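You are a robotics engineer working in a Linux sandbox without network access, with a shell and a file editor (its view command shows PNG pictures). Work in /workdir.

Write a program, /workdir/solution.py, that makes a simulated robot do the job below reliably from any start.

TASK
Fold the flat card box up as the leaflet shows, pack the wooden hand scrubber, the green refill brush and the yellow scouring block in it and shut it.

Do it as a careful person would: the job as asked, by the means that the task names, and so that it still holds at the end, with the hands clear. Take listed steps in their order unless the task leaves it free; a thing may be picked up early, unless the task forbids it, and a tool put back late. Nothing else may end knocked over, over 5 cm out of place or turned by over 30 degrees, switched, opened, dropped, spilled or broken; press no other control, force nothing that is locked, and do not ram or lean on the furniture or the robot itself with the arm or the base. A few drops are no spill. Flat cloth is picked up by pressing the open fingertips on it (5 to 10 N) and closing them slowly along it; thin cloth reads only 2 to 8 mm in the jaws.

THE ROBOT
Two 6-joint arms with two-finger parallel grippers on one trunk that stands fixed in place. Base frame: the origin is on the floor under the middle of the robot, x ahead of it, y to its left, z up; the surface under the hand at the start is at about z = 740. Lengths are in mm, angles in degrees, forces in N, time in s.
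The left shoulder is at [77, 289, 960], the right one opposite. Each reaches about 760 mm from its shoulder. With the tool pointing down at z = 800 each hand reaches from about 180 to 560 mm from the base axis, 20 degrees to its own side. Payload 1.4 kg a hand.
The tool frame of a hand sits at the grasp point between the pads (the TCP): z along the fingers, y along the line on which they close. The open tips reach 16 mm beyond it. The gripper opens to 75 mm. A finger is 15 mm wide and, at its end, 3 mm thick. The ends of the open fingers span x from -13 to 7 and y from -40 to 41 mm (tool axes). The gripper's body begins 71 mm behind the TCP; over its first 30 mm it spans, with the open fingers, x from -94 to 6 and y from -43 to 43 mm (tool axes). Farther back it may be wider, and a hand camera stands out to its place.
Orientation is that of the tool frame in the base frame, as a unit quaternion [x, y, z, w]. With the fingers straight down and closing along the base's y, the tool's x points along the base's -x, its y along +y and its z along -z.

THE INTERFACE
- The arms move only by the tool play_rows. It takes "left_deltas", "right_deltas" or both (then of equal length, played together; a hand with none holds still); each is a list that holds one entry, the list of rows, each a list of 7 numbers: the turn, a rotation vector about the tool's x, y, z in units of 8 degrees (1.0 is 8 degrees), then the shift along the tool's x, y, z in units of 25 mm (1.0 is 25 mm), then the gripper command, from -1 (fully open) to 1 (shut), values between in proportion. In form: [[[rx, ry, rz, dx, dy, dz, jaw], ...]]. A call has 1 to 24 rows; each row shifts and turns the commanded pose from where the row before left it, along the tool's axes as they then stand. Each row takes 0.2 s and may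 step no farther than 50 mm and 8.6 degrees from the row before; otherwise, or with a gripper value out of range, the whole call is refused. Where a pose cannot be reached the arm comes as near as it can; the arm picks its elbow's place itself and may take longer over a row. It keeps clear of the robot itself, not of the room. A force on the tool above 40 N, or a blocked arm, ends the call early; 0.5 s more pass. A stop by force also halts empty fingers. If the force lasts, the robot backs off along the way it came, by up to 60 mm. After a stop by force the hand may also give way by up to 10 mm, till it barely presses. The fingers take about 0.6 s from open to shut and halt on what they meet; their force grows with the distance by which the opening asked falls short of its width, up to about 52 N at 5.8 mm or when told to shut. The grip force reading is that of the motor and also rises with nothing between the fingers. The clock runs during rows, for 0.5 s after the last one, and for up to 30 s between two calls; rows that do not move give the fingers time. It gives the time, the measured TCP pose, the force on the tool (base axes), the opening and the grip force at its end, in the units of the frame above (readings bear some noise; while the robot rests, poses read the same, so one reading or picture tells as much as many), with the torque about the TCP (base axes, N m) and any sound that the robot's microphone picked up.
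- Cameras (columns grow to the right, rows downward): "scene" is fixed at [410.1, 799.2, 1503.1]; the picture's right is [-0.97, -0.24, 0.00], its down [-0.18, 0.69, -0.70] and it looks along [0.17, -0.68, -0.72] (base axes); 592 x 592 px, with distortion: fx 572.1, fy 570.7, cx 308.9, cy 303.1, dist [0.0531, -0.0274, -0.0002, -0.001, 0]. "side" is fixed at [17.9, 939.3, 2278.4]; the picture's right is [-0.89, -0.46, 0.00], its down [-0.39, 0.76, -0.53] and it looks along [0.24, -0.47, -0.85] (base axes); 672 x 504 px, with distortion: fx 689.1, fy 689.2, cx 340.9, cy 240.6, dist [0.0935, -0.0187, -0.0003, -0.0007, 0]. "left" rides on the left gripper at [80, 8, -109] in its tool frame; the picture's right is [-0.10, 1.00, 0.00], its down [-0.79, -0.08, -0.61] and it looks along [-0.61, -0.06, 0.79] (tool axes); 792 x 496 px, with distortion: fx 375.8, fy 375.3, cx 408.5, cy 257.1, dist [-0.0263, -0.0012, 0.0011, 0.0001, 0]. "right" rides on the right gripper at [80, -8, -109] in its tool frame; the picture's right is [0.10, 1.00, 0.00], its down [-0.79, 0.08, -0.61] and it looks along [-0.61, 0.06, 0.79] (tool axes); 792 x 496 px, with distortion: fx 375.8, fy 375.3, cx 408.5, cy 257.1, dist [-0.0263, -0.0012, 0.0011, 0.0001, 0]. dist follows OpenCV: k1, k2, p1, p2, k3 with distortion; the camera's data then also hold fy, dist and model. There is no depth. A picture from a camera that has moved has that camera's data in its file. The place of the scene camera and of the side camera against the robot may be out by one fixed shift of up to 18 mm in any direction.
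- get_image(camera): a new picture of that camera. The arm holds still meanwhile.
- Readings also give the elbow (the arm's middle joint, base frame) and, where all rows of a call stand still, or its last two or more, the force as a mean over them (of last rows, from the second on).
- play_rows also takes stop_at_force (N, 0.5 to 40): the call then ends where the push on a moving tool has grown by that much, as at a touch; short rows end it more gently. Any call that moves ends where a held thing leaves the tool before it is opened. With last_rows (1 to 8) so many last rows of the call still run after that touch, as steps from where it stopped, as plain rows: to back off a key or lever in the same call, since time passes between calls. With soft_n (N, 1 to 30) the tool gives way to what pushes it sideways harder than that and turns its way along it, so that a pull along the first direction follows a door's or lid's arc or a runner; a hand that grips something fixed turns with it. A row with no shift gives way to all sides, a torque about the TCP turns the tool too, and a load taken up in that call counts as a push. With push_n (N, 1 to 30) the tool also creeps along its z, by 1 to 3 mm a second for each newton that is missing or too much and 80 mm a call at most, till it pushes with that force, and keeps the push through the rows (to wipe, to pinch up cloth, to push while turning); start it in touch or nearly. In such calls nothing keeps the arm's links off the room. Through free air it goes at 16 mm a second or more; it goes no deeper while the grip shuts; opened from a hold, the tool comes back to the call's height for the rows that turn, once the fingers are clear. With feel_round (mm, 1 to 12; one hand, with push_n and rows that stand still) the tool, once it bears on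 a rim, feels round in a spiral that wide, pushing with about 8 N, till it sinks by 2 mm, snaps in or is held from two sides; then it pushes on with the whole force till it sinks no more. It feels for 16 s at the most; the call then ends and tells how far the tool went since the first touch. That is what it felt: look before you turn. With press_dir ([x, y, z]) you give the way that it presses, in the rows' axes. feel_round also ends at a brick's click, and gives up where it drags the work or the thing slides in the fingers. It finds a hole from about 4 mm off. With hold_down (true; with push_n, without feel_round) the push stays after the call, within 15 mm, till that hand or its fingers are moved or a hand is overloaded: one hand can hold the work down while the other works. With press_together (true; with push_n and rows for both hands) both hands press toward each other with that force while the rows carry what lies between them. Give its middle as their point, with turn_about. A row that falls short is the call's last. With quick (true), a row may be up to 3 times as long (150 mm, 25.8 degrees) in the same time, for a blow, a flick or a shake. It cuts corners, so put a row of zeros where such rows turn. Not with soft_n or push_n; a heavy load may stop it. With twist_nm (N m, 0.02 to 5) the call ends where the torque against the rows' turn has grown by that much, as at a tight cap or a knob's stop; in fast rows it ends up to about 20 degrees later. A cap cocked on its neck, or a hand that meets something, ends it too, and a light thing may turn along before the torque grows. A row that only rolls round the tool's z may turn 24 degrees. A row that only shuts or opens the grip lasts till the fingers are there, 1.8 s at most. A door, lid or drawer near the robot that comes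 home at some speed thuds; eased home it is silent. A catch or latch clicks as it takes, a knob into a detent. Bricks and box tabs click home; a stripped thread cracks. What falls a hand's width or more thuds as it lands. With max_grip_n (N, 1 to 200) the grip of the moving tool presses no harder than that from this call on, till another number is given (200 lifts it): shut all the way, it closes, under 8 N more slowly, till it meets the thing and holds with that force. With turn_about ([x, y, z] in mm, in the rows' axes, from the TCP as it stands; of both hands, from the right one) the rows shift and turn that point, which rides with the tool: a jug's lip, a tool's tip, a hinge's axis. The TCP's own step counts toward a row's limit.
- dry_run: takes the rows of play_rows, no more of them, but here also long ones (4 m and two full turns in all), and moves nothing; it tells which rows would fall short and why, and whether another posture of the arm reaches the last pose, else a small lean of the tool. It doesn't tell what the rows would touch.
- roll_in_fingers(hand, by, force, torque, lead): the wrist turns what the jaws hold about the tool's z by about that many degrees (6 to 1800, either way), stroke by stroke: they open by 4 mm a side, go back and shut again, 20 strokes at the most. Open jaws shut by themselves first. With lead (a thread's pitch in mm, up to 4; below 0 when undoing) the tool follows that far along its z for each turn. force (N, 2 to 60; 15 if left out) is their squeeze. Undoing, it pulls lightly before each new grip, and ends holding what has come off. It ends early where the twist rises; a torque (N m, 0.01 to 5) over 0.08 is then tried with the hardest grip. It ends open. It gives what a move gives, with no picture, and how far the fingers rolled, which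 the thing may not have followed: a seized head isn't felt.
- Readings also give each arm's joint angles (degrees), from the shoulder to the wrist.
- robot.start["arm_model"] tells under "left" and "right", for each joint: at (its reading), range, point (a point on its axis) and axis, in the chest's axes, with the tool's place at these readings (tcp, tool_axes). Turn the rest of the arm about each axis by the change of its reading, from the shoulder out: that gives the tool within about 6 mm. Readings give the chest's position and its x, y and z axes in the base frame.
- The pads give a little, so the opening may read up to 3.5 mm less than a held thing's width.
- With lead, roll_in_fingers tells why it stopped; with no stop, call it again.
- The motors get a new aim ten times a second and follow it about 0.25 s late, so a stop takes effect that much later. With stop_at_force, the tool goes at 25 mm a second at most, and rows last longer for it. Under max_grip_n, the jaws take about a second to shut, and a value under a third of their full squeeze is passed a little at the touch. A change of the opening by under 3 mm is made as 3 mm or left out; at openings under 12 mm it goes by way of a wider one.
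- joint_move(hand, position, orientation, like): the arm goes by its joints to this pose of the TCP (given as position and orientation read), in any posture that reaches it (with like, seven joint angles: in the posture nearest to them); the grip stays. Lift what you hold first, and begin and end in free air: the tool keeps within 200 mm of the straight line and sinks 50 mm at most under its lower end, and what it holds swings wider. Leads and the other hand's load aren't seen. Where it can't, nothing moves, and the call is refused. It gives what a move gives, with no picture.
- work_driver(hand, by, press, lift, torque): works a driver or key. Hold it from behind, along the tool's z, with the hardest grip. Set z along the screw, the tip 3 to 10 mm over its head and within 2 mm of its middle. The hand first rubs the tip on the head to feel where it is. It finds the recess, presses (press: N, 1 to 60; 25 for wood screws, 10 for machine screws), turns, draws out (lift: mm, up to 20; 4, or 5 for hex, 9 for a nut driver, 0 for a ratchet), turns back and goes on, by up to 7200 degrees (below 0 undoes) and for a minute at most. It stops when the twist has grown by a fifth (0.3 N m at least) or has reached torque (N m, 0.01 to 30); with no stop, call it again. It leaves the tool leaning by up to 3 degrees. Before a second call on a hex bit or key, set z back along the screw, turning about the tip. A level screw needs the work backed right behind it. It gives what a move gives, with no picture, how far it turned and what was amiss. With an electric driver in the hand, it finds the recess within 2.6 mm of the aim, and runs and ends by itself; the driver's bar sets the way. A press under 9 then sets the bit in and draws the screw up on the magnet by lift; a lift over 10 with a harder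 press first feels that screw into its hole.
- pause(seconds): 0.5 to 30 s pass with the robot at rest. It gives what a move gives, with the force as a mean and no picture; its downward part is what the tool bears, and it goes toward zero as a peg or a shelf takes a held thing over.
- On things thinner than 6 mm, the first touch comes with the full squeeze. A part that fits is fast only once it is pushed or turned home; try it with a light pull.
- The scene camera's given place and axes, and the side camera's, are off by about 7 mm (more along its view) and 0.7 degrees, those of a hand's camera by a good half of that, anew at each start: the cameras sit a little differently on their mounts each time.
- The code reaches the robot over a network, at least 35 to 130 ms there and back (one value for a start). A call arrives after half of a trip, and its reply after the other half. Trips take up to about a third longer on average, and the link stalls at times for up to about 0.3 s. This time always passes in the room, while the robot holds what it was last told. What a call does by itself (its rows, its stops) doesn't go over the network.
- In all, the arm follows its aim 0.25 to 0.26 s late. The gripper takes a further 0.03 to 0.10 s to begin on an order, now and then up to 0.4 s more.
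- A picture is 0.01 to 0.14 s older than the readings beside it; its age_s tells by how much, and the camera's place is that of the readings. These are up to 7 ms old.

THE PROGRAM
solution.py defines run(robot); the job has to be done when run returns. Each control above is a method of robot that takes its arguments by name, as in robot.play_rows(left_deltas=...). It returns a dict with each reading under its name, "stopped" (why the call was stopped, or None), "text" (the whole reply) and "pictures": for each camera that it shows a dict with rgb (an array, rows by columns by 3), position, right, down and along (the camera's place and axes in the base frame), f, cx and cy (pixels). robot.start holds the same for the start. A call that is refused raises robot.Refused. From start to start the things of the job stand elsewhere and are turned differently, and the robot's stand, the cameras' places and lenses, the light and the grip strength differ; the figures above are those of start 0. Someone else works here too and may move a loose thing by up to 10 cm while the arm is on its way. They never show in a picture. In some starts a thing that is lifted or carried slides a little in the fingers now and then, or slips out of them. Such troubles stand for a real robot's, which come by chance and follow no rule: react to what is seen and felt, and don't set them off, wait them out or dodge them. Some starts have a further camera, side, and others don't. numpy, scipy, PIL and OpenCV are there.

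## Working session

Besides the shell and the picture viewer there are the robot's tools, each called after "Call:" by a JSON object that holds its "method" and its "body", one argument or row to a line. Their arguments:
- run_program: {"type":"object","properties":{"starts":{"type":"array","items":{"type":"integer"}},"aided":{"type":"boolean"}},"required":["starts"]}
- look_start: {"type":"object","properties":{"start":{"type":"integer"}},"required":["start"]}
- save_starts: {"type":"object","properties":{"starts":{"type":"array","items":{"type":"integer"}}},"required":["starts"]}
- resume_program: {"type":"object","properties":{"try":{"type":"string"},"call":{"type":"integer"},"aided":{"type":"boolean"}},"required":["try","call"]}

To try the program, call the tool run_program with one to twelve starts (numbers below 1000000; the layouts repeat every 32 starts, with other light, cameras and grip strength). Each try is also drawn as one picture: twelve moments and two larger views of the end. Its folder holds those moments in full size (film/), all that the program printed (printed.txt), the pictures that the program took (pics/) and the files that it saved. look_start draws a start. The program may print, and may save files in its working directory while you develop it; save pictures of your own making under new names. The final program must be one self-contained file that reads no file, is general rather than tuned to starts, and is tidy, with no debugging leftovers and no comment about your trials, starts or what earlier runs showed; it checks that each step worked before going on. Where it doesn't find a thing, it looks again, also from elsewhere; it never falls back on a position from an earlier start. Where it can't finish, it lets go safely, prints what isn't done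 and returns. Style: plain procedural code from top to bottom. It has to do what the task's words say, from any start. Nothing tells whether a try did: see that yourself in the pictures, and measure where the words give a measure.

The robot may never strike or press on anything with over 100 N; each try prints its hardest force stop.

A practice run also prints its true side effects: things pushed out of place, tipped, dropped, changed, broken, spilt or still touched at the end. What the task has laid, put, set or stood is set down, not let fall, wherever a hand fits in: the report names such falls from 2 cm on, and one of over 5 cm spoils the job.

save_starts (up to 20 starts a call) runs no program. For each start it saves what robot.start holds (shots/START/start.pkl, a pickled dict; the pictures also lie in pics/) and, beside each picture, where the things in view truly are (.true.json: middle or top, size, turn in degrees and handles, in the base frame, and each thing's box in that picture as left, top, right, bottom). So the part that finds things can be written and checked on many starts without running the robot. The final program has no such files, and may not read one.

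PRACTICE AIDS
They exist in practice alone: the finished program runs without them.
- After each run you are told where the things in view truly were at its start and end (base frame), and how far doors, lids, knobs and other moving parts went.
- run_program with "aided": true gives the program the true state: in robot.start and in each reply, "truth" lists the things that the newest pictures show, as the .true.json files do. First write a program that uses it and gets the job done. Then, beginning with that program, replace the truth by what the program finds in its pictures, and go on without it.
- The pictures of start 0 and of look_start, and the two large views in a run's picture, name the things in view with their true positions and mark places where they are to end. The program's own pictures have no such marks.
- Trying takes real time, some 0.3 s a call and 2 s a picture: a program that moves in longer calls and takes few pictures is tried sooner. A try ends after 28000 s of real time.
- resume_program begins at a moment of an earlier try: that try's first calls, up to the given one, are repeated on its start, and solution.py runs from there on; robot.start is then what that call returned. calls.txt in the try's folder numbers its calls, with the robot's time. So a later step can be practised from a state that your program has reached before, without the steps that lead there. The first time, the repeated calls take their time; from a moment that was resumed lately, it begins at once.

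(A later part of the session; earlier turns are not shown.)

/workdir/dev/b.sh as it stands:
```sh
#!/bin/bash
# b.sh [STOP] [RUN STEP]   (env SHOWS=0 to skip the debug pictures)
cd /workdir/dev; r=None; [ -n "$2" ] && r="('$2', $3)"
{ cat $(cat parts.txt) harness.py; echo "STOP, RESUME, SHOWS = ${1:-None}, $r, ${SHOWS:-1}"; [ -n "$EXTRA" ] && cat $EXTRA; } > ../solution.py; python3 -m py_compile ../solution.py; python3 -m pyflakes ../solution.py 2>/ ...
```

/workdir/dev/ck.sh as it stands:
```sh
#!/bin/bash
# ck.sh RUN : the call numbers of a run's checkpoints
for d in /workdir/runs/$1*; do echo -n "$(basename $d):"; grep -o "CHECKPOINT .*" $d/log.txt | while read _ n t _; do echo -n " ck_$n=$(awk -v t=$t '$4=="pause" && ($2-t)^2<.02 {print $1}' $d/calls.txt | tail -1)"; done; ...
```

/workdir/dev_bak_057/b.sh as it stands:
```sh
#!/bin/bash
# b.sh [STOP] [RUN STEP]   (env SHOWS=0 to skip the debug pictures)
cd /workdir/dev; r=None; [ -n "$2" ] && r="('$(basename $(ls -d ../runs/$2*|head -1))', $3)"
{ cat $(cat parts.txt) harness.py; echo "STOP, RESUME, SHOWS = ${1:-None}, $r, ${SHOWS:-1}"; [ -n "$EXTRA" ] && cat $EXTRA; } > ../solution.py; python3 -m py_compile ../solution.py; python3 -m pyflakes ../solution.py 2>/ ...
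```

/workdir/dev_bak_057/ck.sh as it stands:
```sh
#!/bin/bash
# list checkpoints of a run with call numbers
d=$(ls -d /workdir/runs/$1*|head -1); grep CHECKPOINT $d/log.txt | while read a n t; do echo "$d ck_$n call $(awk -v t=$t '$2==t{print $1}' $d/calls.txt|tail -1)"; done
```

Call:
{"method": "run_program", "body": {
  "starts": [0,1,9,2,3,7,14,23],
  "aided": true
}}

```text
start 0: the program did not end by itself; ended at 521 s after 283 calls; force stops 0; side effects: none; picture: runs/058_start0/film.png
truly, at the start (base frame, mm): flat card box middle [530.0, 149.0, 741.0], turned 33.0 degrees; wooden hand scrubber middle [359.0, -213.0, 754.0], turned -93.0 degrees; flat card box inside top [529.0, 150.0, 743.0], turned 33.0 degrees; green refill brush middle [443.0, -227.0, 754.0], turned 83.0 degrees; yellow scouring block middle [527.0, -235.0, 754.0], turned -100.0 degrees; flat card box left back ear middle [371.0, 168.0, 741.0], turned to 0.0 degrees (shut 90.0, open 0.0); grey order tray middle [443.0, -224.0, 746.0], turned -97.0 degrees; flat card box left side middle [427.0, 81.0, 741.0], turned to 0.0 degrees (shut 90.0, open 0.0); flat card box left lid wing middle [325.0, 259.0, 741.0], turned to 0.0 degrees (shut 90.0, open 0.0); flat card box left front ear middle [483.0, -4.0, 741.0], turned to -0.0 degrees (shut 90.0, open 0.0); flat card box back wall middle [474.0, 235.0, 741.0], turned to -0.0 degrees (shut 90.0, open 0.0); flat card box lid middle [421.0, 317.0, 741.0], turned to 0.0 degrees (shut 90.0, open 0.0); flat card box front wall middle [587.0, 62.0, 741.0], turned to -0.0 degrees (shut 90.0, open 0.0); flat card box wall top middle [603.0, 37.0, 741.0], turned to -0.0 degrees (shut 90.0, open 0.0); flat card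 box lid flap middle [370.0, 396.0, 741.0], turned to 0.0 degrees (shut 90.0, open 0.0); flat card box inner wall middle [619.0, 12.0, 741.0], turned to 0.0 degrees (shut 90.0, open 0.0)
truly, at the end (base frame, mm): flat card box middle [410.0, 102.0, 742.0], turned -95.0 degrees; wooden hand scrubber middle [359.0, -213.0, 754.0], turned -93.0 degrees; flat card box inside top [411.0, 101.0, 743.0], turned -95.0 degrees; green refill brush middle [443.0, -227.0, 754.0], turned 83.0 degrees; yellow scouring block middle [527.0, -235.0, 754.0], turned -100.0 degrees; flat card box left front ear middle [342.0, 179.0, 772.0], turned to 88.1 degrees (shut 90.0, open 0.0); flat card box left side middle [418.0, 202.0, 768.0], turned to 81.6 degrees (shut 90.0, open 0.0); flat card box right side middle [401.0, 5.0, 768.0], turned to 88.9 degrees (shut 90.0, open 0.0); flat card box left back ear middle [490.0, 166.0, 772.0], turned to 88.4 degrees (shut 90.0, open 0.0); flat card box right back ear middle [500.0, -14.0, 768.0], turned to -19.9 degrees (shut 90.0, open 0.0); flat card box right front ear middle [300.0, 4.0, 768.0], turned to -19.9 degrees (shut 90.0, open 0.0); flat card box front wall middle [307.0, 111.0, 741.0], turned to 0.0 degrees (shut 90.0, open 0.0); flat card box back wall middle [512.0, 92.0, 742.0], turned to -0.1 degrees (shut 90.0, open 0.0); flat card box wall top middle [277.0, 113.0, 742.0], turned to 0.1 degrees (shut 90.0, open 0.0); flat card box inner wall middle [248.0, 116.0, 742.0], turned to -0.0 degrees (shut 90.0, open 0.0); flat card box lid middle [610.0, 84.0, 741.0], turned to 0.1 degrees (shut 90.0, open 0.0)
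truly, parts that move: flat card box left back ear turns from 90 (shut) to 0 (open) degrees: 0 at the start, -52 to 163.3 on the way, 88.4 at the end; flat card box left side turns from 90 (shut) to 0 (open) degrees: 0 at the start, 0 to 153.2 on the way, 81.6 at the end; flat card box left lid wing turns from 90 (shut) to 0 (open) degrees: 0 at the start, 0 to 0 on the way, 0 at the end; flat card box left front ear turns from 90 (shut) to 0 (open) degrees: -0 at the start, -52.1 to 161.7 on the way, 88.1 at the end; flat card box back wall turns from 90 (shut) to 0 (open) degrees: -0 at the start, -1.4 to -0 on the way, -0.1 at the end; flat card box lid turns from 90 (shut) to 0 (open) degrees: 0 at the start, -0.4 to 0.2 on the way, 0.1 at the end; flat card box front wall turns from 90 (shut) to 0 (open) degrees: -0 at the start, -0 to 3.8 on the way, 0 at the end; flat card box wall top turns from 90 (shut) to 0 (open) degrees: -0 at the start, -0 to 0.1 on the way, 0.1 at the end

start 1: the program ran to its end; ended at 1091 s after 589 calls; force stops 1, the hardest at 40 N; side effects: none; picture: runs/058_start1/film.png
truly, at the start (base frame, mm): flat card box middle [381.0, 70.0, 741.0], turned -10.0 degrees; wooden hand scrubber middle [472.0, -235.0, 754.0], turned 102.0 degrees; flat card box inside top [382.0, 71.0, 743.0], turned -10.0 degrees; green refill brush middle [388.0, -244.0, 754.0], turned -82.0 degrees; yellow scouring block middle [304.0, -259.0, 754.0], turned 95.0 degrees; flat card box left side middle [260.0, 92.0, 741.0], turned to 0.0 degrees (shut 90.0, open 0.0); flat card box left front ear middle [242.0, -9.0, 741.0], turned to -0.0 degrees (shut 90.0, open 0.0); grey order tray middle [388.0, -247.0, 746.0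], turned 98.0 degrees; flat card box front wall middle [363.0, -32.0, 741.0], turned to -0.0 degrees (shut 90.0, open 0.0); flat card box left back ear middle [279.0, 193.0, 741.0], turned to 0.0 degrees (shut 90.0, open 0.0); flat card box wall top middle [358.0, -61.0, 741.0], turned to -0.0 degrees (shut 90.0, open 0.0); flat card box inner wall middle [352.0, -90.0, 741.0], turned to 0.0 degrees (shut 90.0, open 0.0); flat card box back wall middle [400.0, 171.0, 741.0], turned to -0.0 degrees (shut 90.0, open 0.0); flat card box right side middle [503.0, 48.0, 741.0], turned to 0.0 degrees (shut 90.0, open 0.0); flat card box left lid wing middle [308.0, 291.0, 741.0], turned to 0.0 degrees (shut 90.0, open 0.0); flat card box right front ear middle [484.0, -53.0, 741.0], turned to -0.0 degrees (shut 90.0, open 0.0)
truly, at the end (base frame, mm): flat card box middle [396.0, 107.0, 741.0], turned -36.0 degrees; wooden hand scrubber middle [472.0, -235.0, 754.0], turned 102.0 degrees; flat card box inside top [397.0, 108.0, 743.0], turned -36.0 degrees; green refill brush middle [388.0, -244.0, 754.0], turned -82.0 degrees; yellow scouring block middle [304.0, -259.0, 754.0], turned 95.0 degrees; flat card box left lid wing middle [417.0, 328.0, 797.0], turned to 1.2 degrees (shut 90.0, open 0.0); flat card box lid flap middle [556.0, 329.0, 835.0], turned to 0.2 degrees (shut 90.0, open 0.0); tea towel middle [491.0, 582.0, 760.0], its own corners [[604.0, 507.0, 769.0], [604.0, 656.0, 745.0], [390.0, 656.0, 745.0], [382.0, 511.0, 764.0]], 25% lying open; flat card box lid middle [506.0, 261.0, 795.0], turned to -0.5 degrees (shut 90.0, open 0.0); grey order tray middle [388.0, -247.0, 746.0], turned 98.0 degrees; white towel tub middle [493.0, 580.0, 765.0],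 turned -90.0 degrees; flat card box left back ear middle [385.0, 206.0, 768.0], turned to 88.6 degrees (shut 90.0, open 0.0); flat card box left side middle [318.0, 163.0, 768.0], turned to 89.8 degrees (shut 90.0, open 0.0); flat card box back wall middle [455.0, 189.0, 753.0], turned to 25.9 degrees (shut 90.0, open 0.0); flat card box left front ear middle [299.0, 87.0, 768.0], turned to 89.6 degrees (shut 90.0, open 0.0); flat card box right lid wing middle [599.0, 198.0, 797.0], turned to 0.3 degrees (shut 90.0, open 0.0)
truly, parts that move: flat card box left side turns from 90 (shut) to 0 (open) degrees: 0 at the start, 0 to 148 on the way, 89.8 at the end; flat card box left front ear turns from 90 (shut) to 0 (open) degrees: -0 at the start, -32 to 159.8 on the way, 89.6 at the end; flat card box front wall turns from 90 (shut) to 0 (open) degrees: -0 at the start, -2.1 to 90.7 on the way, 89.6 at the end; flat card box left back ear turns from 90 (shut) to 0 (open) degrees: 0 at the start, -32 to 165.4 on the way, 88.6 at the end; flat card box wall top turns from 90 (shut) to 0 (open) degrees: -0 at the start, -0 to 98.4 on the way, 80.4 at the end; flat card box inner wall turns from 90 (shut) to 0 (open) degrees: 0 at the start, -1.6 to 105.4 on the way, 98.7 at the end; flat card box back wall turns from 90 (shut) to 0 (open) degrees: -0 at the start, -1.1 to 73 on the way, 25.9 at the end; flat card box right side turns from 90 (shut) to 0 (open) degrees: 0 at the start, 0 to 154.9 on the way, 90.5 at the end

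start 9: the program did not end by itself; ended at 378 s after 211 calls; force stops 1, the hardest at 40 N; side effects: none; picture: runs/058_start9/film.png
truly, at the start (base frame, mm): flat card box middle [371.0, 196.0, 741.0], turned -87.0 degrees; wooden hand scrubber middle [485.0, -87.0, 754.0], turned 104.0 degrees; flat card box inside top [372.0, 196.0, 743.0], turned -87.0 degrees; green refill brush middle [400.0, -99.0, 754.0], turned -80.0 degrees; yellow scouring block middle [317.0, -116.0, 754.0], turned 97.0 degrees; grey order tray middle [401.0, -102.0, 746.0], turned 100.0 degrees; flat card box front wall middle [267.0, 192.0, 741.0], turned to -0.0 degrees (shut 90.0, open 0.0); flat card box wall top middle [238.0, 190.0, 741.0], turned to -0.0 degrees (shut 90.0, open 0.0); flat card box inner wall middle [208.0, 189.0, 741.0], turned to -0.0 degrees (shut 90.0, open 0.0); flat card box right front ear middle [274.0, 69.0, 741.0], turned to -0.0 degrees (shut 90.0, open 0.0); flat card box right side middle [376.0, 73.0, 741.0], turned to -0.0 degrees (shut 90.0, open 0.0); flat card box left front ear middle [263.0, 315.0, 741.0], turned to -0.0 degrees (shut 90.0, open 0.0); flat card box left side middle [365.0, 319.0, 741.0], turned to -0.0 degrees (shut 90.0, open 0.0); flat card box back wall middle [474.0, 201.0, 741.0], turned to -0.0 degrees (shut 90.0, open 0.0); flat card box right back ear middle [479.0, 78.0, 741.0], turned to 0.0 degrees (shut 90.0, open 0.0); flat card box left back ear middle [468.0, 324.0, 741.0], turned to 0.0 degrees (shut 90.0, open 0.0)
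truly, at the end (base frame, mm): flat card box middle [372.0, 198.0, 742.0], turned -88.0 degrees; wooden hand scrubber middle [485.0, -87.0, 754.0], turned 104.0 degrees; flat card box inside top [374.0, 198.0, 743.0], turned -88.0 degrees; green refill brush middle [400.0, -99.0, 754.0], turned -80.0 degrees; yellow scouring block middle [317.0, -116.0, 754.0], turned 97.0 degrees; flat card box left front ear middle [268.0, 303.0, 768.0], turned to -25.6 degrees (shut 90.0, open 0.0); flat card box left side middle [369.0, 294.0, 768.0], turned to 89.6 degrees (shut 90.0, open 0.0); flat card box right front ear middle [277.0, 86.0, 768.0], turned to -22.1 degrees (shut 90.0, open 0.0); flat card box right side middle [376.0, 101.0, 768.0], turned to 89.4 degrees (shut 90.0, open 0.0); flat card box front wall middle [269.0, 193.0, 742.0], turned to 0.0 degrees (shut 90.0, open 0.0); flat card box wall top middle [239.0, 192.0, 742.0], turned to -0.0 degrees (shut 90.0, open 0.0); flat card box left back ear middle [468.0, 311.0, 768.0], turned to -25.6 degrees (shut 90.0, open 0.0); flat card box right back ear middle [477.0, 94.0, 768.0], turned to -22.1 degrees (shut 90.0, open 0.0); flat card box inner wall middle [210.0, 191.0, 742.0], turned to -0.0 degrees (shut 90.0, open 0.0); flat card box back wall middle [476.0, 202.0, 742.0], turned to 0.0 degrees (shut 90.0, open 0.0); grey order tray middle [401.0, -102.0, 746.0], turned 100.0 degrees
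truly, parts that move: flat card box front wall turns from 90 (shut) to 0 (open) degrees: -0 at the start, -0 to -0 on the way, 0 at the end; flat card box wall top turns from 90 (shut) to 0 (open) degrees: -0 at the start, -0 to -0 on the way, -0 at the end; flat card box inner wall turns from 90 (shut) to 0 (open) degrees: -0 at the start, -0 to -0 on the way, -0 at the end; flat card box right front ear turns from 90 (shut) to 0 (open) degrees: -0 at the start, -48.9 to -0 on the way, -22.1 at the end; flat card box right side turns from 90 (shut) to 0 (open) degrees: -0 at the start, -0 to 152.3 on the way, 89.4 at the end; flat card box left front ear turns from 90 (shut) to 0 (open) degrees: -0 at the start, -54.5 to -0 on the way, -25.6 at the end; flat card box left side turns from 90 (shut) to 0 (open) degrees: -0 at the start, -0 to 153.7 on the way, 89.6 at the end; flat card box back wall turns from 90 (shut) to 0 (open) degrees: -0 at the start, -0 to -0 on the way, 0 at the end

start 2: the program ran to its end; ended at 1907 s after 1089 calls; force stops 0; side effects: none; picture: runs/058_start2/film.png
truly, at the start (base frame, mm): flat card box middle [436.0, 205.0, 741.0], turned -76.0 degrees; wooden hand scrubber middle [557.0, -82.0, 754.0], turned 180.0 degrees; flat card box inside top [437.0, 205.0, 743.0], turned -76.0 degrees; green refill brush middle [548.0, -166.0, 754.0], turned -4.0 degrees; yellow scouring block middle [545.0, -251.0, 754.0], turned 173.0 degrees; flat card box wall top middle [306.0, 173.0, 741.0], turned to -0.0 degrees (shut 90.0, open 0.0); flat card box inner wall middle [278.0, 166.0, 741.0], turned to 0.0 degrees (shut 90.0, open 0.0); flat card box front wall middle [335.0, 180.0, 741.0], turned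 to -0.0 degrees (shut 90.0, open 0.0); grey order tray middle [551.0, -167.0, 746.0], turned 176.0 degrees; flat card box right front ear middle [366.0, 61.0, 741.0], turned to -0.0 degrees (shut 90.0, open 0.0); flat card box left front ear middle [307.0, 300.0, 741.0], turned to -0.0 degrees (shut 90.0, open 0.0); flat card box right side middle [465.0, 85.0, 741.0], turned to 0.0 degrees (shut 90.0, open 0.0); flat card box left side middle [406.0, 325.0, 741.0], turned to 0.0 degrees (shut 90.0, open 0.0); flat card box back wall middle [536.0, 230.0, 741.0], turned to -0.0 degrees (shut 90.0, open 0.0); flat card box right back ear middle [565.0, 110.0, 741.0], turned to 0.0 degrees (shut 90.0, open 0.0); flat card box left back ear middle [506.0, 349.0, 741.0], turned to 0.0 degrees (shut 90.0, open 0.0)
truly, at the end (base frame, mm): flat card box middle [392.0, 113.0, 741.0], turned -6.0 degrees; wooden hand scrubber middle [427.0, 86.0, 753.0], turned 174.0 degrees; green refill brush middle [426.0, 145.0, 753.0], turned 95.0 degrees; yellow scouring block middle [355.0, 127.0, 753.0], turned -97.0 degrees; flat card box left back ear middle [334.0, 193.0, 768.0], turned to 89.5 degrees (shut 90.0, open 0.0); flat card box back wall middle [401.0, 190.0, 768.0], turned to 87.7 degrees (shut 90.0, open 0.0); flat card box left lid wing middle [301.0, 127.0, 772.0], turned to 89.9 degrees (shut 90.0, open 0.0); flat card box lid middle [393.0, 120.0, 793.0], turned to 93.7 degrees (shut 90.0, open 0.0); flat card box left side middle [297.0, 124.0, 768.0], turned to 91.0 degrees (shut 90.0, open 0.0)
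truly, parts that move: flat card box wall top turns from 90 (shut) to 0 (open) degrees: -0 at the start, -0 to 98.4 on the way, 85.7 at the end; flat card box inner wall turns from 90 (shut) to 0 (open) degrees: 0 at the start, 0 to 103.6 on the way, 93.5 at the end; flat card box front wall turns from 90 (shut) to 0 (open) degrees: -0 at the start, -2.5 to 90.5 on the way, 89.5 at the end; flat card box right front ear turns from 90 (shut) to 0 (open) degrees: -0 at the start, -34.7 to 154 on the way, 89.6 at the end; flat card box left front ear turns from 90 (shut) to 0 (open) degrees: -0 at the start, -33.1 to 167.1 on the way, 89.6 at the end; flat card box right side turns from 90 (shut) to 0 (open) degrees: 0 at the start, 0 to 148.6 on the way, 89.5 at the end; flat card box left side turns from 90 (shut) to 0 (open) degrees: 0 at the start, 0 to 148.3 on the way, 91 at the end; flat card box back wall turns from 90 (shut) to 0 (open) degrees: -0 at the start, -1.6 to 90.5 on the way, 87.7 at the end

start 3: the program ran to its end; ended at 1883 s after 1073 calls; force stops 0; side effects: order tray was pushed out of place; picture: runs/058_start3/film.png
truly, at the start (base frame, mm): flat card box middle [431.0, 230.0, 741.0], turned -43.0 degrees; wooden hand scrubber middle [357.0, -82.0, 754.0], turned -102.0 degrees; flat card box inside top [432.0, 232.0, 743.0], turned -43.0 degrees; green refill brush middle [438.0, -109.0, 754.0], turned 74.0 degrees; yellow scouring block middle [520.0, -130.0, 754.0], turned -109.0 degrees; grey order tray middle [439.0, -106.0, 746.0], turned -106.0 degrees; flat card box wall top middle [340.0, 133.0, 741.0], turned to -0.0 degrees (shut 90.0, open 0.0); flat card box inner wall middle [320.0, 111.0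, 741.0], turned to 0.0 degrees (shut 90.0, open 0.0); flat card box front wall middle [360.0, 155.0, 741.0], turned to -0.0 degrees (shut 90.0, open 0.0); flat card box left front ear middle [271.0, 239.0, 741.0], turned to -0.0 degrees (shut 90.0, open 0.0); flat card box left side middle [340.0, 314.0, 741.0], turned to 0.0 degrees (shut 90.0, open 0.0); flat card box right front ear middle [451.0, 71.0, 741.0], turned to -0.0 degrees (shut 90.0, open 0.0); flat card box right side middle [521.0, 146.0, 741.0], turned to 0.0 degrees (shut 90.0, open 0.0); flat card box back wall middle [501.0, 306.0, 741.0], turned to -0.0 degrees (shut 90.0, open 0.0); flat card box left back ear middle [410.0, 389.0, 741.0], turned to 0.0 degrees (shut 90.0, open 0.0); flat card box right back ear middle [591.0, 222.0, 741.0], turned to 0.0 degrees (shut 90.0, open 0.0)
truly, at the end (base frame, mm): flat card box middle [426.0, 180.0, 742.0], turned -91.0 degrees; wooden hand scrubber middle [387.0, 10.0, 757.0], turned -92.0 degrees; flat card box inside top [428.0, 180.0, 743.0], turned -91.0 degrees; green refill brush middle [486.0, -25.0, 756.0], turned 86.0 degrees; yellow scouring block middle [568.0, -29.0, 756.0], turned -98.0 degrees; flat card box left front ear middle [352.0, 253.0, 773.0], turned to 86.6 degrees (shut 90.0, open 0.0); flat card box left side middle [427.0, 281.0, 768.0], turned to 79.7 degrees (shut 90.0, open 0.0); flat card box left back ear middle [504.0, 251.0, 773.0], turned to 82.1 degrees (shut 90.0, open 0.0); flat card box wall top middle [293.0, 182.0, 742.0], turned to 0.0 degrees (shut 90.0, open 0.0); flat card box front wall middle [323.0, 181.0, 741.0], turned to -0.0 degrees (shut 90.0, open 0.0); flat card box inner wall middle [263.0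, 182.0, 742.0], turned to -0.0 degrees (shut 90.0, open 0.0); tea towel middle [541.0, 682.0, 760.0], its own corners [[654.0, 607.0, 769.0], [654.0, 756.0, 745.0], [440.0, 756.0, 745.0], [432.0, 611.0, 764.0]], 25% lying open; white towel tub middle [543.0, 680.0, 765.0], turned -90.0 degrees; flat card box back wall middle [529.0, 178.0, 742.0], turned to 0.0 degrees (shut 90.0, open 0.0)
truly, parts that move: flat card box wall top turns from 90 (shut) to 0 (open) degrees: -0 at the start, -0 to -0 on the way, 0 at the end; flat card box inner wall turns from 90 (shut) to 0 (open) degrees: 0 at the start, 0 to 0 on the way, -0 at the end; flat card box front wall turns from 90 (shut) to 0 (open) degrees: -0 at the start, -0 to 0.5 on the way, -0 at the end; flat card box left front ear turns from 90 (shut) to 0 (open) degrees: -0 at the start, -36.3 to 158.7 on the way, 86.6 at the end; flat card box left side turns from 90 (shut) to 0 (open) degrees: 0 at the start, 0 to 149.1 on the way, 79.7 at the end; flat card box right front ear turns from 90 (shut) to 0 (open) degrees: -0 at the start, -0 to 0.6 on the way, 0 at the end; flat card box right side turns from 90 (shut) to 0 (open) degrees: 0 at the start, -0.1 to 0.3 on the way, -0 at the end; flat card box back wall turns from 90 (shut) to 0 (open) degrees: -0 at the start, -0.9 to 0.1 on the way, 0 at the end

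start 7: the program ran to its end; ended at 1628 s after 997 calls; force stops 0; side effects: none; picture: runs/058_start7/film.png
truly, at the start (base frame, mm): flat card box middle [336.0, 131.0, 741.0], turned -86.0 degrees; wooden hand scrubber middle [352.0, -306.0, 754.0], turned -40.0 degrees; flat card box inside top [338.0, 132.0, 743.0], turned -86.0 degrees; green refill brush middle [413.0, -247.0, 754.0], turned 136.0 degrees; yellow scouring block middle [470.0, -183.0, 754.0], turned -47.0 degrees; flat card box front wall middle [233.0, 124.0, 741.0], turned to -0.0 degrees (shut 90.0, open 0.0); flat card box right side middle [345.0, 9.0, 741.0], turned to 0.0 degrees (shut 90.0, open 0.0); flat card box wall top middle [203.0, 122.0, 741.0], turned to -0.0 degrees (shut 90.0, open 0.0); flat card box back wall middle [439.0, 139.0, 741.0], turned to -0.0 degrees (shut 90.0, open 0.0); flat card box right front ear middle [242.0, 2.0, 741.0], turned to -0.0 degrees (shut 90.0, open 0.0); flat card box inner wall middle [174.0, 120.0, 741.0], turned to -0.0 degrees (shut 90.0, open 0.0); flat card box left side middle [327.0, 254.0, 741.0], turned to 0.0 degrees (shut 90.0, open 0.0); grey order tray middle [411.0, -244.0, 746.0], turned -44.0 degrees; flat card box left front ear middle [225.0, 247.0, 741.0], turned to -0.0 degrees (shut 90.0, open 0.0); flat card box right back ear middle [447.0, 16.0, 741.0], turned to 0.0 degrees (shut 90.0, open 0.0); flat card box left back ear middle [430.0, 261.0, 741.0], turned to 0.0 degrees (shut 90.0, open 0.0)
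truly, at the end (base frame, mm): flat card box middle [386.0, 111.0, 741.0], turned -5.0 degrees; wooden hand scrubber middle [419.0, 88.0, 753.0], turned -4.0 degrees; flat card box inside top [386.0, 113.0, 743.0], turned -5.0 degrees; green refill brush middle [420.0, 146.0, 753.0], turned 130.0 degrees; yellow scouring block middle [347.0, 122.0, 753.0], turned 84.0 degrees; tea towel middle [491.0, 582.0, 760.0], its own corners [[604.0, 507.0, 769.0], [604.0, 656.0, 745.0], [390.0, 656.0, 745.0], [382.0, 511.0, 764.0]], 25% lying open; white towel tub middle [493.0, 580.0, 765.0], turned -90.0 degrees; flat card box left back ear middle [327.0, 191.0, 767.0], turned to 89.5 degrees (shut 90.0, open 0.0); grey order tray middle [411.0, -244.0, 746.0], turned -44.0 degrees; flat card box back wall middle [393.0, 189.0, 768.0], turned to 87.8 degrees (shut 90.0, open 0.0); flat card box right back ear middle [460.0, 178.0, 768.0], turned to 89.5 degrees (shut 90.0, open 0.0); flat card box left lid wing middle [295.0, 125.0, 771.0], turned to 89.1 degrees (shut 90.0, open 0.0); flat card box lid middle [387.0, 118.0, 791.0], turned to 94.9 degrees (shut 90.0, open 0.0); flat card box left side middle [291.0, 120.0, 768.0], turned to 91.1 degrees (shut 90.0, open 0.0)
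truly, parts that move: flat card box front wall turns from 90 (shut) to 0 (open) degrees: -0 at the start, -0 to 90.5 on the way, 89.5 at the end; flat card box right side turns from 90 (shut) to 0 (open) degrees: 0 at the start, 0 to 150.4 on the way, 90.1 at the end; flat card box wall top turns from 90 (shut) to 0 (open) degrees: -0 at the start, -0 to 98.4 on the way, 86.8 at the end; flat card box back wall turns from 90 (shut) to 0 (open) degrees: -0 at the start, -0.3 to 90.5 on the way, 87.8 at the end; flat card box right front ear turns from 90 (shut) to 0 (open) degrees: -0 at the start, -41.9 to 166.5 on the way, 89.6 at the end; flat card box inner wall turns from 90 (shut) to 0 (open) degrees: -0 at the start, -1.5 to 111.3 on the way, 92.5 at the end; flat card box left side turns from 90 (shut) to 0 (open) degrees: 0 at the start, 0 to 150.4 on the way, 91.1 at the end; flat card box left front ear turns from 90 (shut) to 0 (open) degrees: -0 at the start, -41.6 to 146.5 on the way, 89.6 at the end

start 14: the program ran to its end; ended at 1535 s after 980 calls; force stops 0; side effects: order box flap is still touched; picture: runs/058_start14/film.png
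truly, at the start (base frame, mm): flat card box middle [431.0, 197.0, 741.0], turned 25.0 degrees; wooden hand scrubber middle [429.0, -173.0, 754.0], turned -68.0 degrees; flat card box inside top [430.0, 198.0, 743.0], turned 25.0 degrees; green refill brush middle [511.0, -150.0, 754.0], turned 108.0 degrees; yellow scouring block middle [591.0, -121.0, 754.0], turned -75.0 degrees; flat card box left side middle [319.0, 144.0, 741.0], turned to -0.0 degrees (shut 90.0, open 0.0); flat card box left front ear middle [363.0, 51.0, 741.0], turned to -0.0 degrees (shut 90.0, open 0.0); flat card box left back ear middle [276.0, 237.0, 741.0], turned to 0.0 degrees (shut 90.0, open 0.0); flat card box front wall middle [475.0, 103.0, 741.0], turned to -0.0 degrees (shut 90.0, open 0.0); grey order tray middle [510.0, -147.0, 746.0], turned -72.0 degrees; flat card box wall top middle [488.0, 77.0, 741.0], turned to -0.0 degrees (shut 90.0, open 0.0); flat card box inner wall middle [500.0, 50.0, 741.0], turned to 0.0 degrees (shut 90.0, open 0.0); flat card box back wall middle [386.0, 290.0, 741.0], turned to -0.0 degrees (shut 90.0, open 0.0); flat card box left lid wing middle [242.0, 334.0, 741.0], turned to 0.0 degrees (shut 90.0, open 0.0); flat card box right side middle [542.0, 250.0, 741.0], turned to -0.0 degrees (shut 90.0, open 0.0); flat card box right front ear middle [586.0, 157.0, 741.0], turned to -0.0 degrees (shut 90.0, open 0.0)
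truly, at the end (base frame, mm): flat card box middle [343.0, -124.0, 782.0], turned 70.0 degrees; wooden hand scrubber middle [426.0, -179.0, 754.0], turned -71.0 degrees; flat card box inside top [341.0, -123.0, 783.0], turned 70.0 degrees; green refill brush middle [508.0, -159.0, 754.0], turned 105.0 degrees; yellow scouring block middle [589.0, -134.0, 754.0], turned -78.0 degrees; flat card box left front ear middle [364.0, -217.0, 831.0], turned to 85.3 degrees (shut 90.0, open 0.0); flat card box inner wall middle [406.0, -168.0, 885.0], turned to 77.8 degrees (shut 90.0, open 0.0); flat card box left side middle [296.0, -215.0, 787.0], turned to 84.6 degrees (shut 90.0, open 0.0); flat card box wall top middle [426.0, -172.0, 868.0], turned to 6.2 degrees (shut 90.0, open 0.0); flat card box front wall middle [414.0, -162.0, 842.0], turned to 31.6 degrees (shut 90.0, open 0.0); flat card box left back ear middle [245.0, -158.0, 758.0], turned to 85.2 degrees (shut 90.0, open 0.0); flat card box right front ear middle [411.0, -89.0, 854.0], turned to 87.5 degrees (shut 90.0, open 0.0); grey order tray middle [507.0, -157.0, 746.0], turned -75.0 degrees
truly, parts that move: flat card box left side turns from 90 (shut) to 0 (open) degrees: -0 at the start, -0 to 147.6 on the way, 84.6 at the end; flat card box left front ear turns from 90 (shut) to 0 (open) degrees: -0 at the start, -28.5 to 159.2 on the way, 85.3 at the end; flat card box left back ear turns from 90 (shut) to 0 (open) degrees: 0 at the start, -28.4 to 159.7 on the way, 85.2 at the end; flat card box front wall turns from 90 (shut) to 0 (open) degrees: -0 at the start, -0 to 90.9 on the way, 31.6 at the end; flat card box wall top turns from 90 (shut) to 0 (open) degrees: -0 at the start, -7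 to 68.8 on the way, 6.2 at the end; flat card box inner wall turns from 90 (shut) to 0 (open) degrees: 0 at the start, -1.6 to 131.3 on the way, 77.8 at the end; flat card box back wall turns from 90 (shut) to 0 (open) degrees: -0 at the start, -1.1 to 22.4 on the way, 2.6 at the end; flat card box left lid wing turns from 90 (shut) to 0 (open) degrees: 0 at the start, -0.4 to 0.2 on the way, -0.4 at the end

start 23: the program ran to its end; ended at 1152 s after 633 calls; force stops 0; side effects: none; picture: runs/058_start23/film.png
truly, at the start (base frame, mm): flat card box middle [474.0, 178.0, 741.0], turned -13.0 degrees; wooden hand scrubber middle [616.0, -153.0, 754.0], turned 120.0 degrees; flat card box inside top [475.0, 179.0, 743.0], turned -13.0 degrees; green refill brush middle [539.0, -187.0, 754.0], turned -64.0 degrees; yellow scouring block middle [464.0, -227.0, 754.0], turned 113.0 degrees; flat card box left front ear middle [331.0, 106.0, 741.0], turned to -0.0 degrees (shut 90.0, open 0.0); flat card box left side middle [355.0, 206.0, 741.0], turned to 0.0 degrees (shut 90.0, open 0.0); flat card box inner wall middle [437.0, 19.0, 741.0], turned to 0.0 degrees (shut 90.0, open 0.0); flat card box wall top middle [444.0, 48.0, 741.0], turned to -0.0 degrees (shut 90.0, open 0.0); flat card box front wall middle [451.0, 77.0, 741.0], turned to -0.0 degrees (shut 90.0, open 0.0); grey order tray middle [540.0, -190.0, 746.0], turned 116.0 degrees; flat card box left back ear middle [378.0, 306.0, 741.0], turned to 0.0 degrees (shut 90.0, open 0.0); flat card box right front ear middle [571.0, 49.0, 741.0], turned to -0.0 degrees (shut 90.0, open 0.0); flat card box back wall middle [498.0, 278.0, 741.0], turned to -0.0 degrees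 (shut 90.0, open 0.0); flat card box right side middle [594.0, 149.0, 741.0], turned to 0.0 degrees (shut 90.0, open 0.0)
truly, at the end (base frame, mm): flat card box middle [670.0, 123.0, 839.0], turned -128.0 degrees; wooden hand scrubber middle [616.0, -153.0, 754.0], turned 120.0 degrees; flat card box inside top [668.0, 123.0, 838.0], turned -128.0 degrees; green refill brush middle [539.0, -187.0, 754.0], turned -64.0 degrees; yellow scouring block middle [464.0, -227.0, 754.0], turned 113.0 degrees; flat card box right lid wing middle [476.0, 104.0, 947.0], turned to 0.1 degrees (shut 90.0, open 0.0); flat card box lid middle [481.0, 107.0, 835.0], turned to -0.5 degrees (shut 90.0, open 0.0); flat card box lid flap middle [393.0, 75.0, 833.0], turned to 0.2 degrees (shut 90.0, open 0.0); grey order tray middle [540.0, -190.0, 746.0], turned 116.0 degrees; flat card box back wall middle [573.0, 141.0, 837.0], turned to 40.8 degrees (shut 90.0, open 0.0); flat card box right back ear middle [590.0, 123.0, 904.0], turned to 88.0 degrees (shut 90.0, open 0.0)
truly, parts that move: flat card box left front ear turns from 90 (shut) to 0 (open) degrees: -0 at the start, -31.8 to 157.2 on the way, 89.6 at the end; flat card box left side turns from 90 (shut) to 0 (open) degrees: 0 at the start, 0 to 148 on the way, 91.3 at the end; flat card box inner wall turns from 90 (shut) to 0 (open) degrees: 0 at the start, -1.6 to 102.9 on the way, 95.9 at the end; flat card box wall top turns from 90 (shut) to 0 (open) degrees: -0 at the start, -0 to 98.4 on the way, 83.3 at the end; flat card box front wall turns from 90 (shut) to 0 (open) degrees: -0 at the start, -0 to 90.6 on the way, 89.5 at the end; flat card box left back ear turns from 90 (shut) to 0 (open) degrees: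 0 at the start, -31.8 to 161.2 on the way, 88 at the end; flat card box right front ear turns from 90 (shut) to 0 (open) degrees: -0 at the start, -32 to 161 on the way, 89.6 at the end; flat card box back wall turns from 90 (shut) to 0 (open) degrees: -0 at the start, -1.1 to 90.6 on the way, 40.8 at the end
```

```bash
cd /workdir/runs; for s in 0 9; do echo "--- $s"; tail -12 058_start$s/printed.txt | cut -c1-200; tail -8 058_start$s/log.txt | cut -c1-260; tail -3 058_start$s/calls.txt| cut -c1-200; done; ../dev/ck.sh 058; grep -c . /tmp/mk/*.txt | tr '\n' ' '
```

```text
--- 0
 [-8 0.2N] [26 0.6N] [59 0.4N] [93 0.6N] [126 0.7N] [160 0.4N]    over err [-5.1 -1.   0.2] LS=79 LF=162 tip [-75.8 -32.7  10.2] F [-2. -2.  2.]
  #18 look 0.72 at 403 100 -95 err [-5.9 -1.  -0.2] LS=77 RS=86(89) LF=85(88) RF=-21 LB=-23 RB=-18
== left back ear 160 left [ -0.3  34.1  43.9   3.5  -9.5 -44.9] -0.45
  #19 glance right 138/145 at 403 100 -95 err [-5.4 -0.8  0.1]
    holds tip [  70.2 -100.4    2.8] F [ 2. -3. 25.]
  #20 glance left 60/77 at 405 101 -95 err [-3.5  0.  -0.1]
 [-9 0.0N] [25 0.6N] [59 0.4N] [92 0.7N] [126 0.3N] [160 0.0N]    over err [-3.4 -0.  -0.2] LS=84 RS=89 LF=88 LB=162 tip [-76.   29.7   9.5] F [ 2.  6. -2.]
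  #22 look 0.75 at 405 100 -95 err [-5.  -1.9  0.2] LS=82 RS=87 LF=84(88) RF=-21 LB=91 RB=-19
281 520.4 s play_rows
282 520.4 s get_image
283 520.5 s get_image
--- 9
  #10 glance right 39/71 at 381 198 -87 err [9.1 1.7 0.7]
    holds tip [ 14.8 -18.2  10.7] F [ 8. -2. 27.]
  #11 glance left 62/99 at 380 197 -88 err [ 8.2  0.8 -0.3]
    table tip [-157.8    3.     1.9] F [ 2. -3.  8.]
    bears tip [-136.7   -1.8    3.7] F [-4.  2. -3.]
 [5 3.0N r40] [25 1.9N r42] [42 2.4N r39] [57 2.9N r39] [71 3.5N r39] [85 4.0N r38] [102 4.2N r38] [119 4.2N r39] [136 4.6N r39] [143 7.5N r39] [146 9.6N r39] [149 11.1N r39] [152 10.7N r39]    over err [ 8.  -0.2 -0.4] LS=154 LF=-54 LB=-54 tip [-63.1   0.5  2
  #13 look 0.87 at 379 197 -87 err [ 7.1 -0.5  0.3] LS=90 RS=88 LF=-26 RF=-23 LB=-26 RB=-21
CHECKPOINT 1 377.8 real 600 cpu 38
209 376.0 s get_image
210 376.1 s get_image
211 377.8 s pause
058_start0: ck_0=46 ck_1=220
058_start1: ck_0=47 ck_1=223 ck_2=363 ck_3=399 ck_4=504
058_start14: ck_0=49 ck_1=225 ck_2=377 ck_3=414
058_start2: ck_0=50 ck_1=181 ck_2=401 ck_3=434 ck_4=535 ck_5=568 ck_6=772 ck_7=824 ck_8=866 ck_9=998 ck_10=1087
058_start23: ck_0=50 ck_1=191 ck_2=337 ck_3=368 ck_4=472 ck_5=505
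058_start3: ck_0=51 ck_1=468
058_start7: ck_0=49 ck_1=168 ck_2=368 ck_3=405 ck_4=525 ck_5=558 ck_6=711 ck_7=764 ck_8=810 ck_9=903 ck_10=995
058_start9: ck_0=54 ck_1=211
/tmp/mk/0.txt:48 /tmp/mk/1.txt:55 /tmp/mk/10.txt:0 /tmp/mk/11.txt:0 /tmp/mk/12.txt:48 /tmp/mk/13.txt:52 /tmp/mk/14.txt:0 /tmp/mk/15.txt:0 /tmp/mk/16.txt:78 /tmp/mk/17.txt:168 /tmp/mk/18.txt:0 /tmp/mk/19.txt:0 /tmp/mk/2.txt:0 /tmp/mk/20.txt:47 /tmp/mk/21.txt:0 /tmp/mk/22.txt:0 /tmp/mk/23.txt:47 /tmp/mk/24.txt:71 /tmp/mk/25.txt:0 /tmp/mk/26.txt:52 /tmp/mk/27.txt:62 /tmp/mk/28.txt:71 /tmp/mk/29.txt:80 /tmp/mk/3.txt:0 /tmp/mk/30.txt:59 /tmp/mk/31.txt:65 /tmp/mk/4.txt:0 /tmp/mk/5.txt:77 /tmp/mk/6.txt:0 /tmp/mk/7.txt:0 /tmp/mk/8.txt:0 /tmp/mk/9.txt:0 
```

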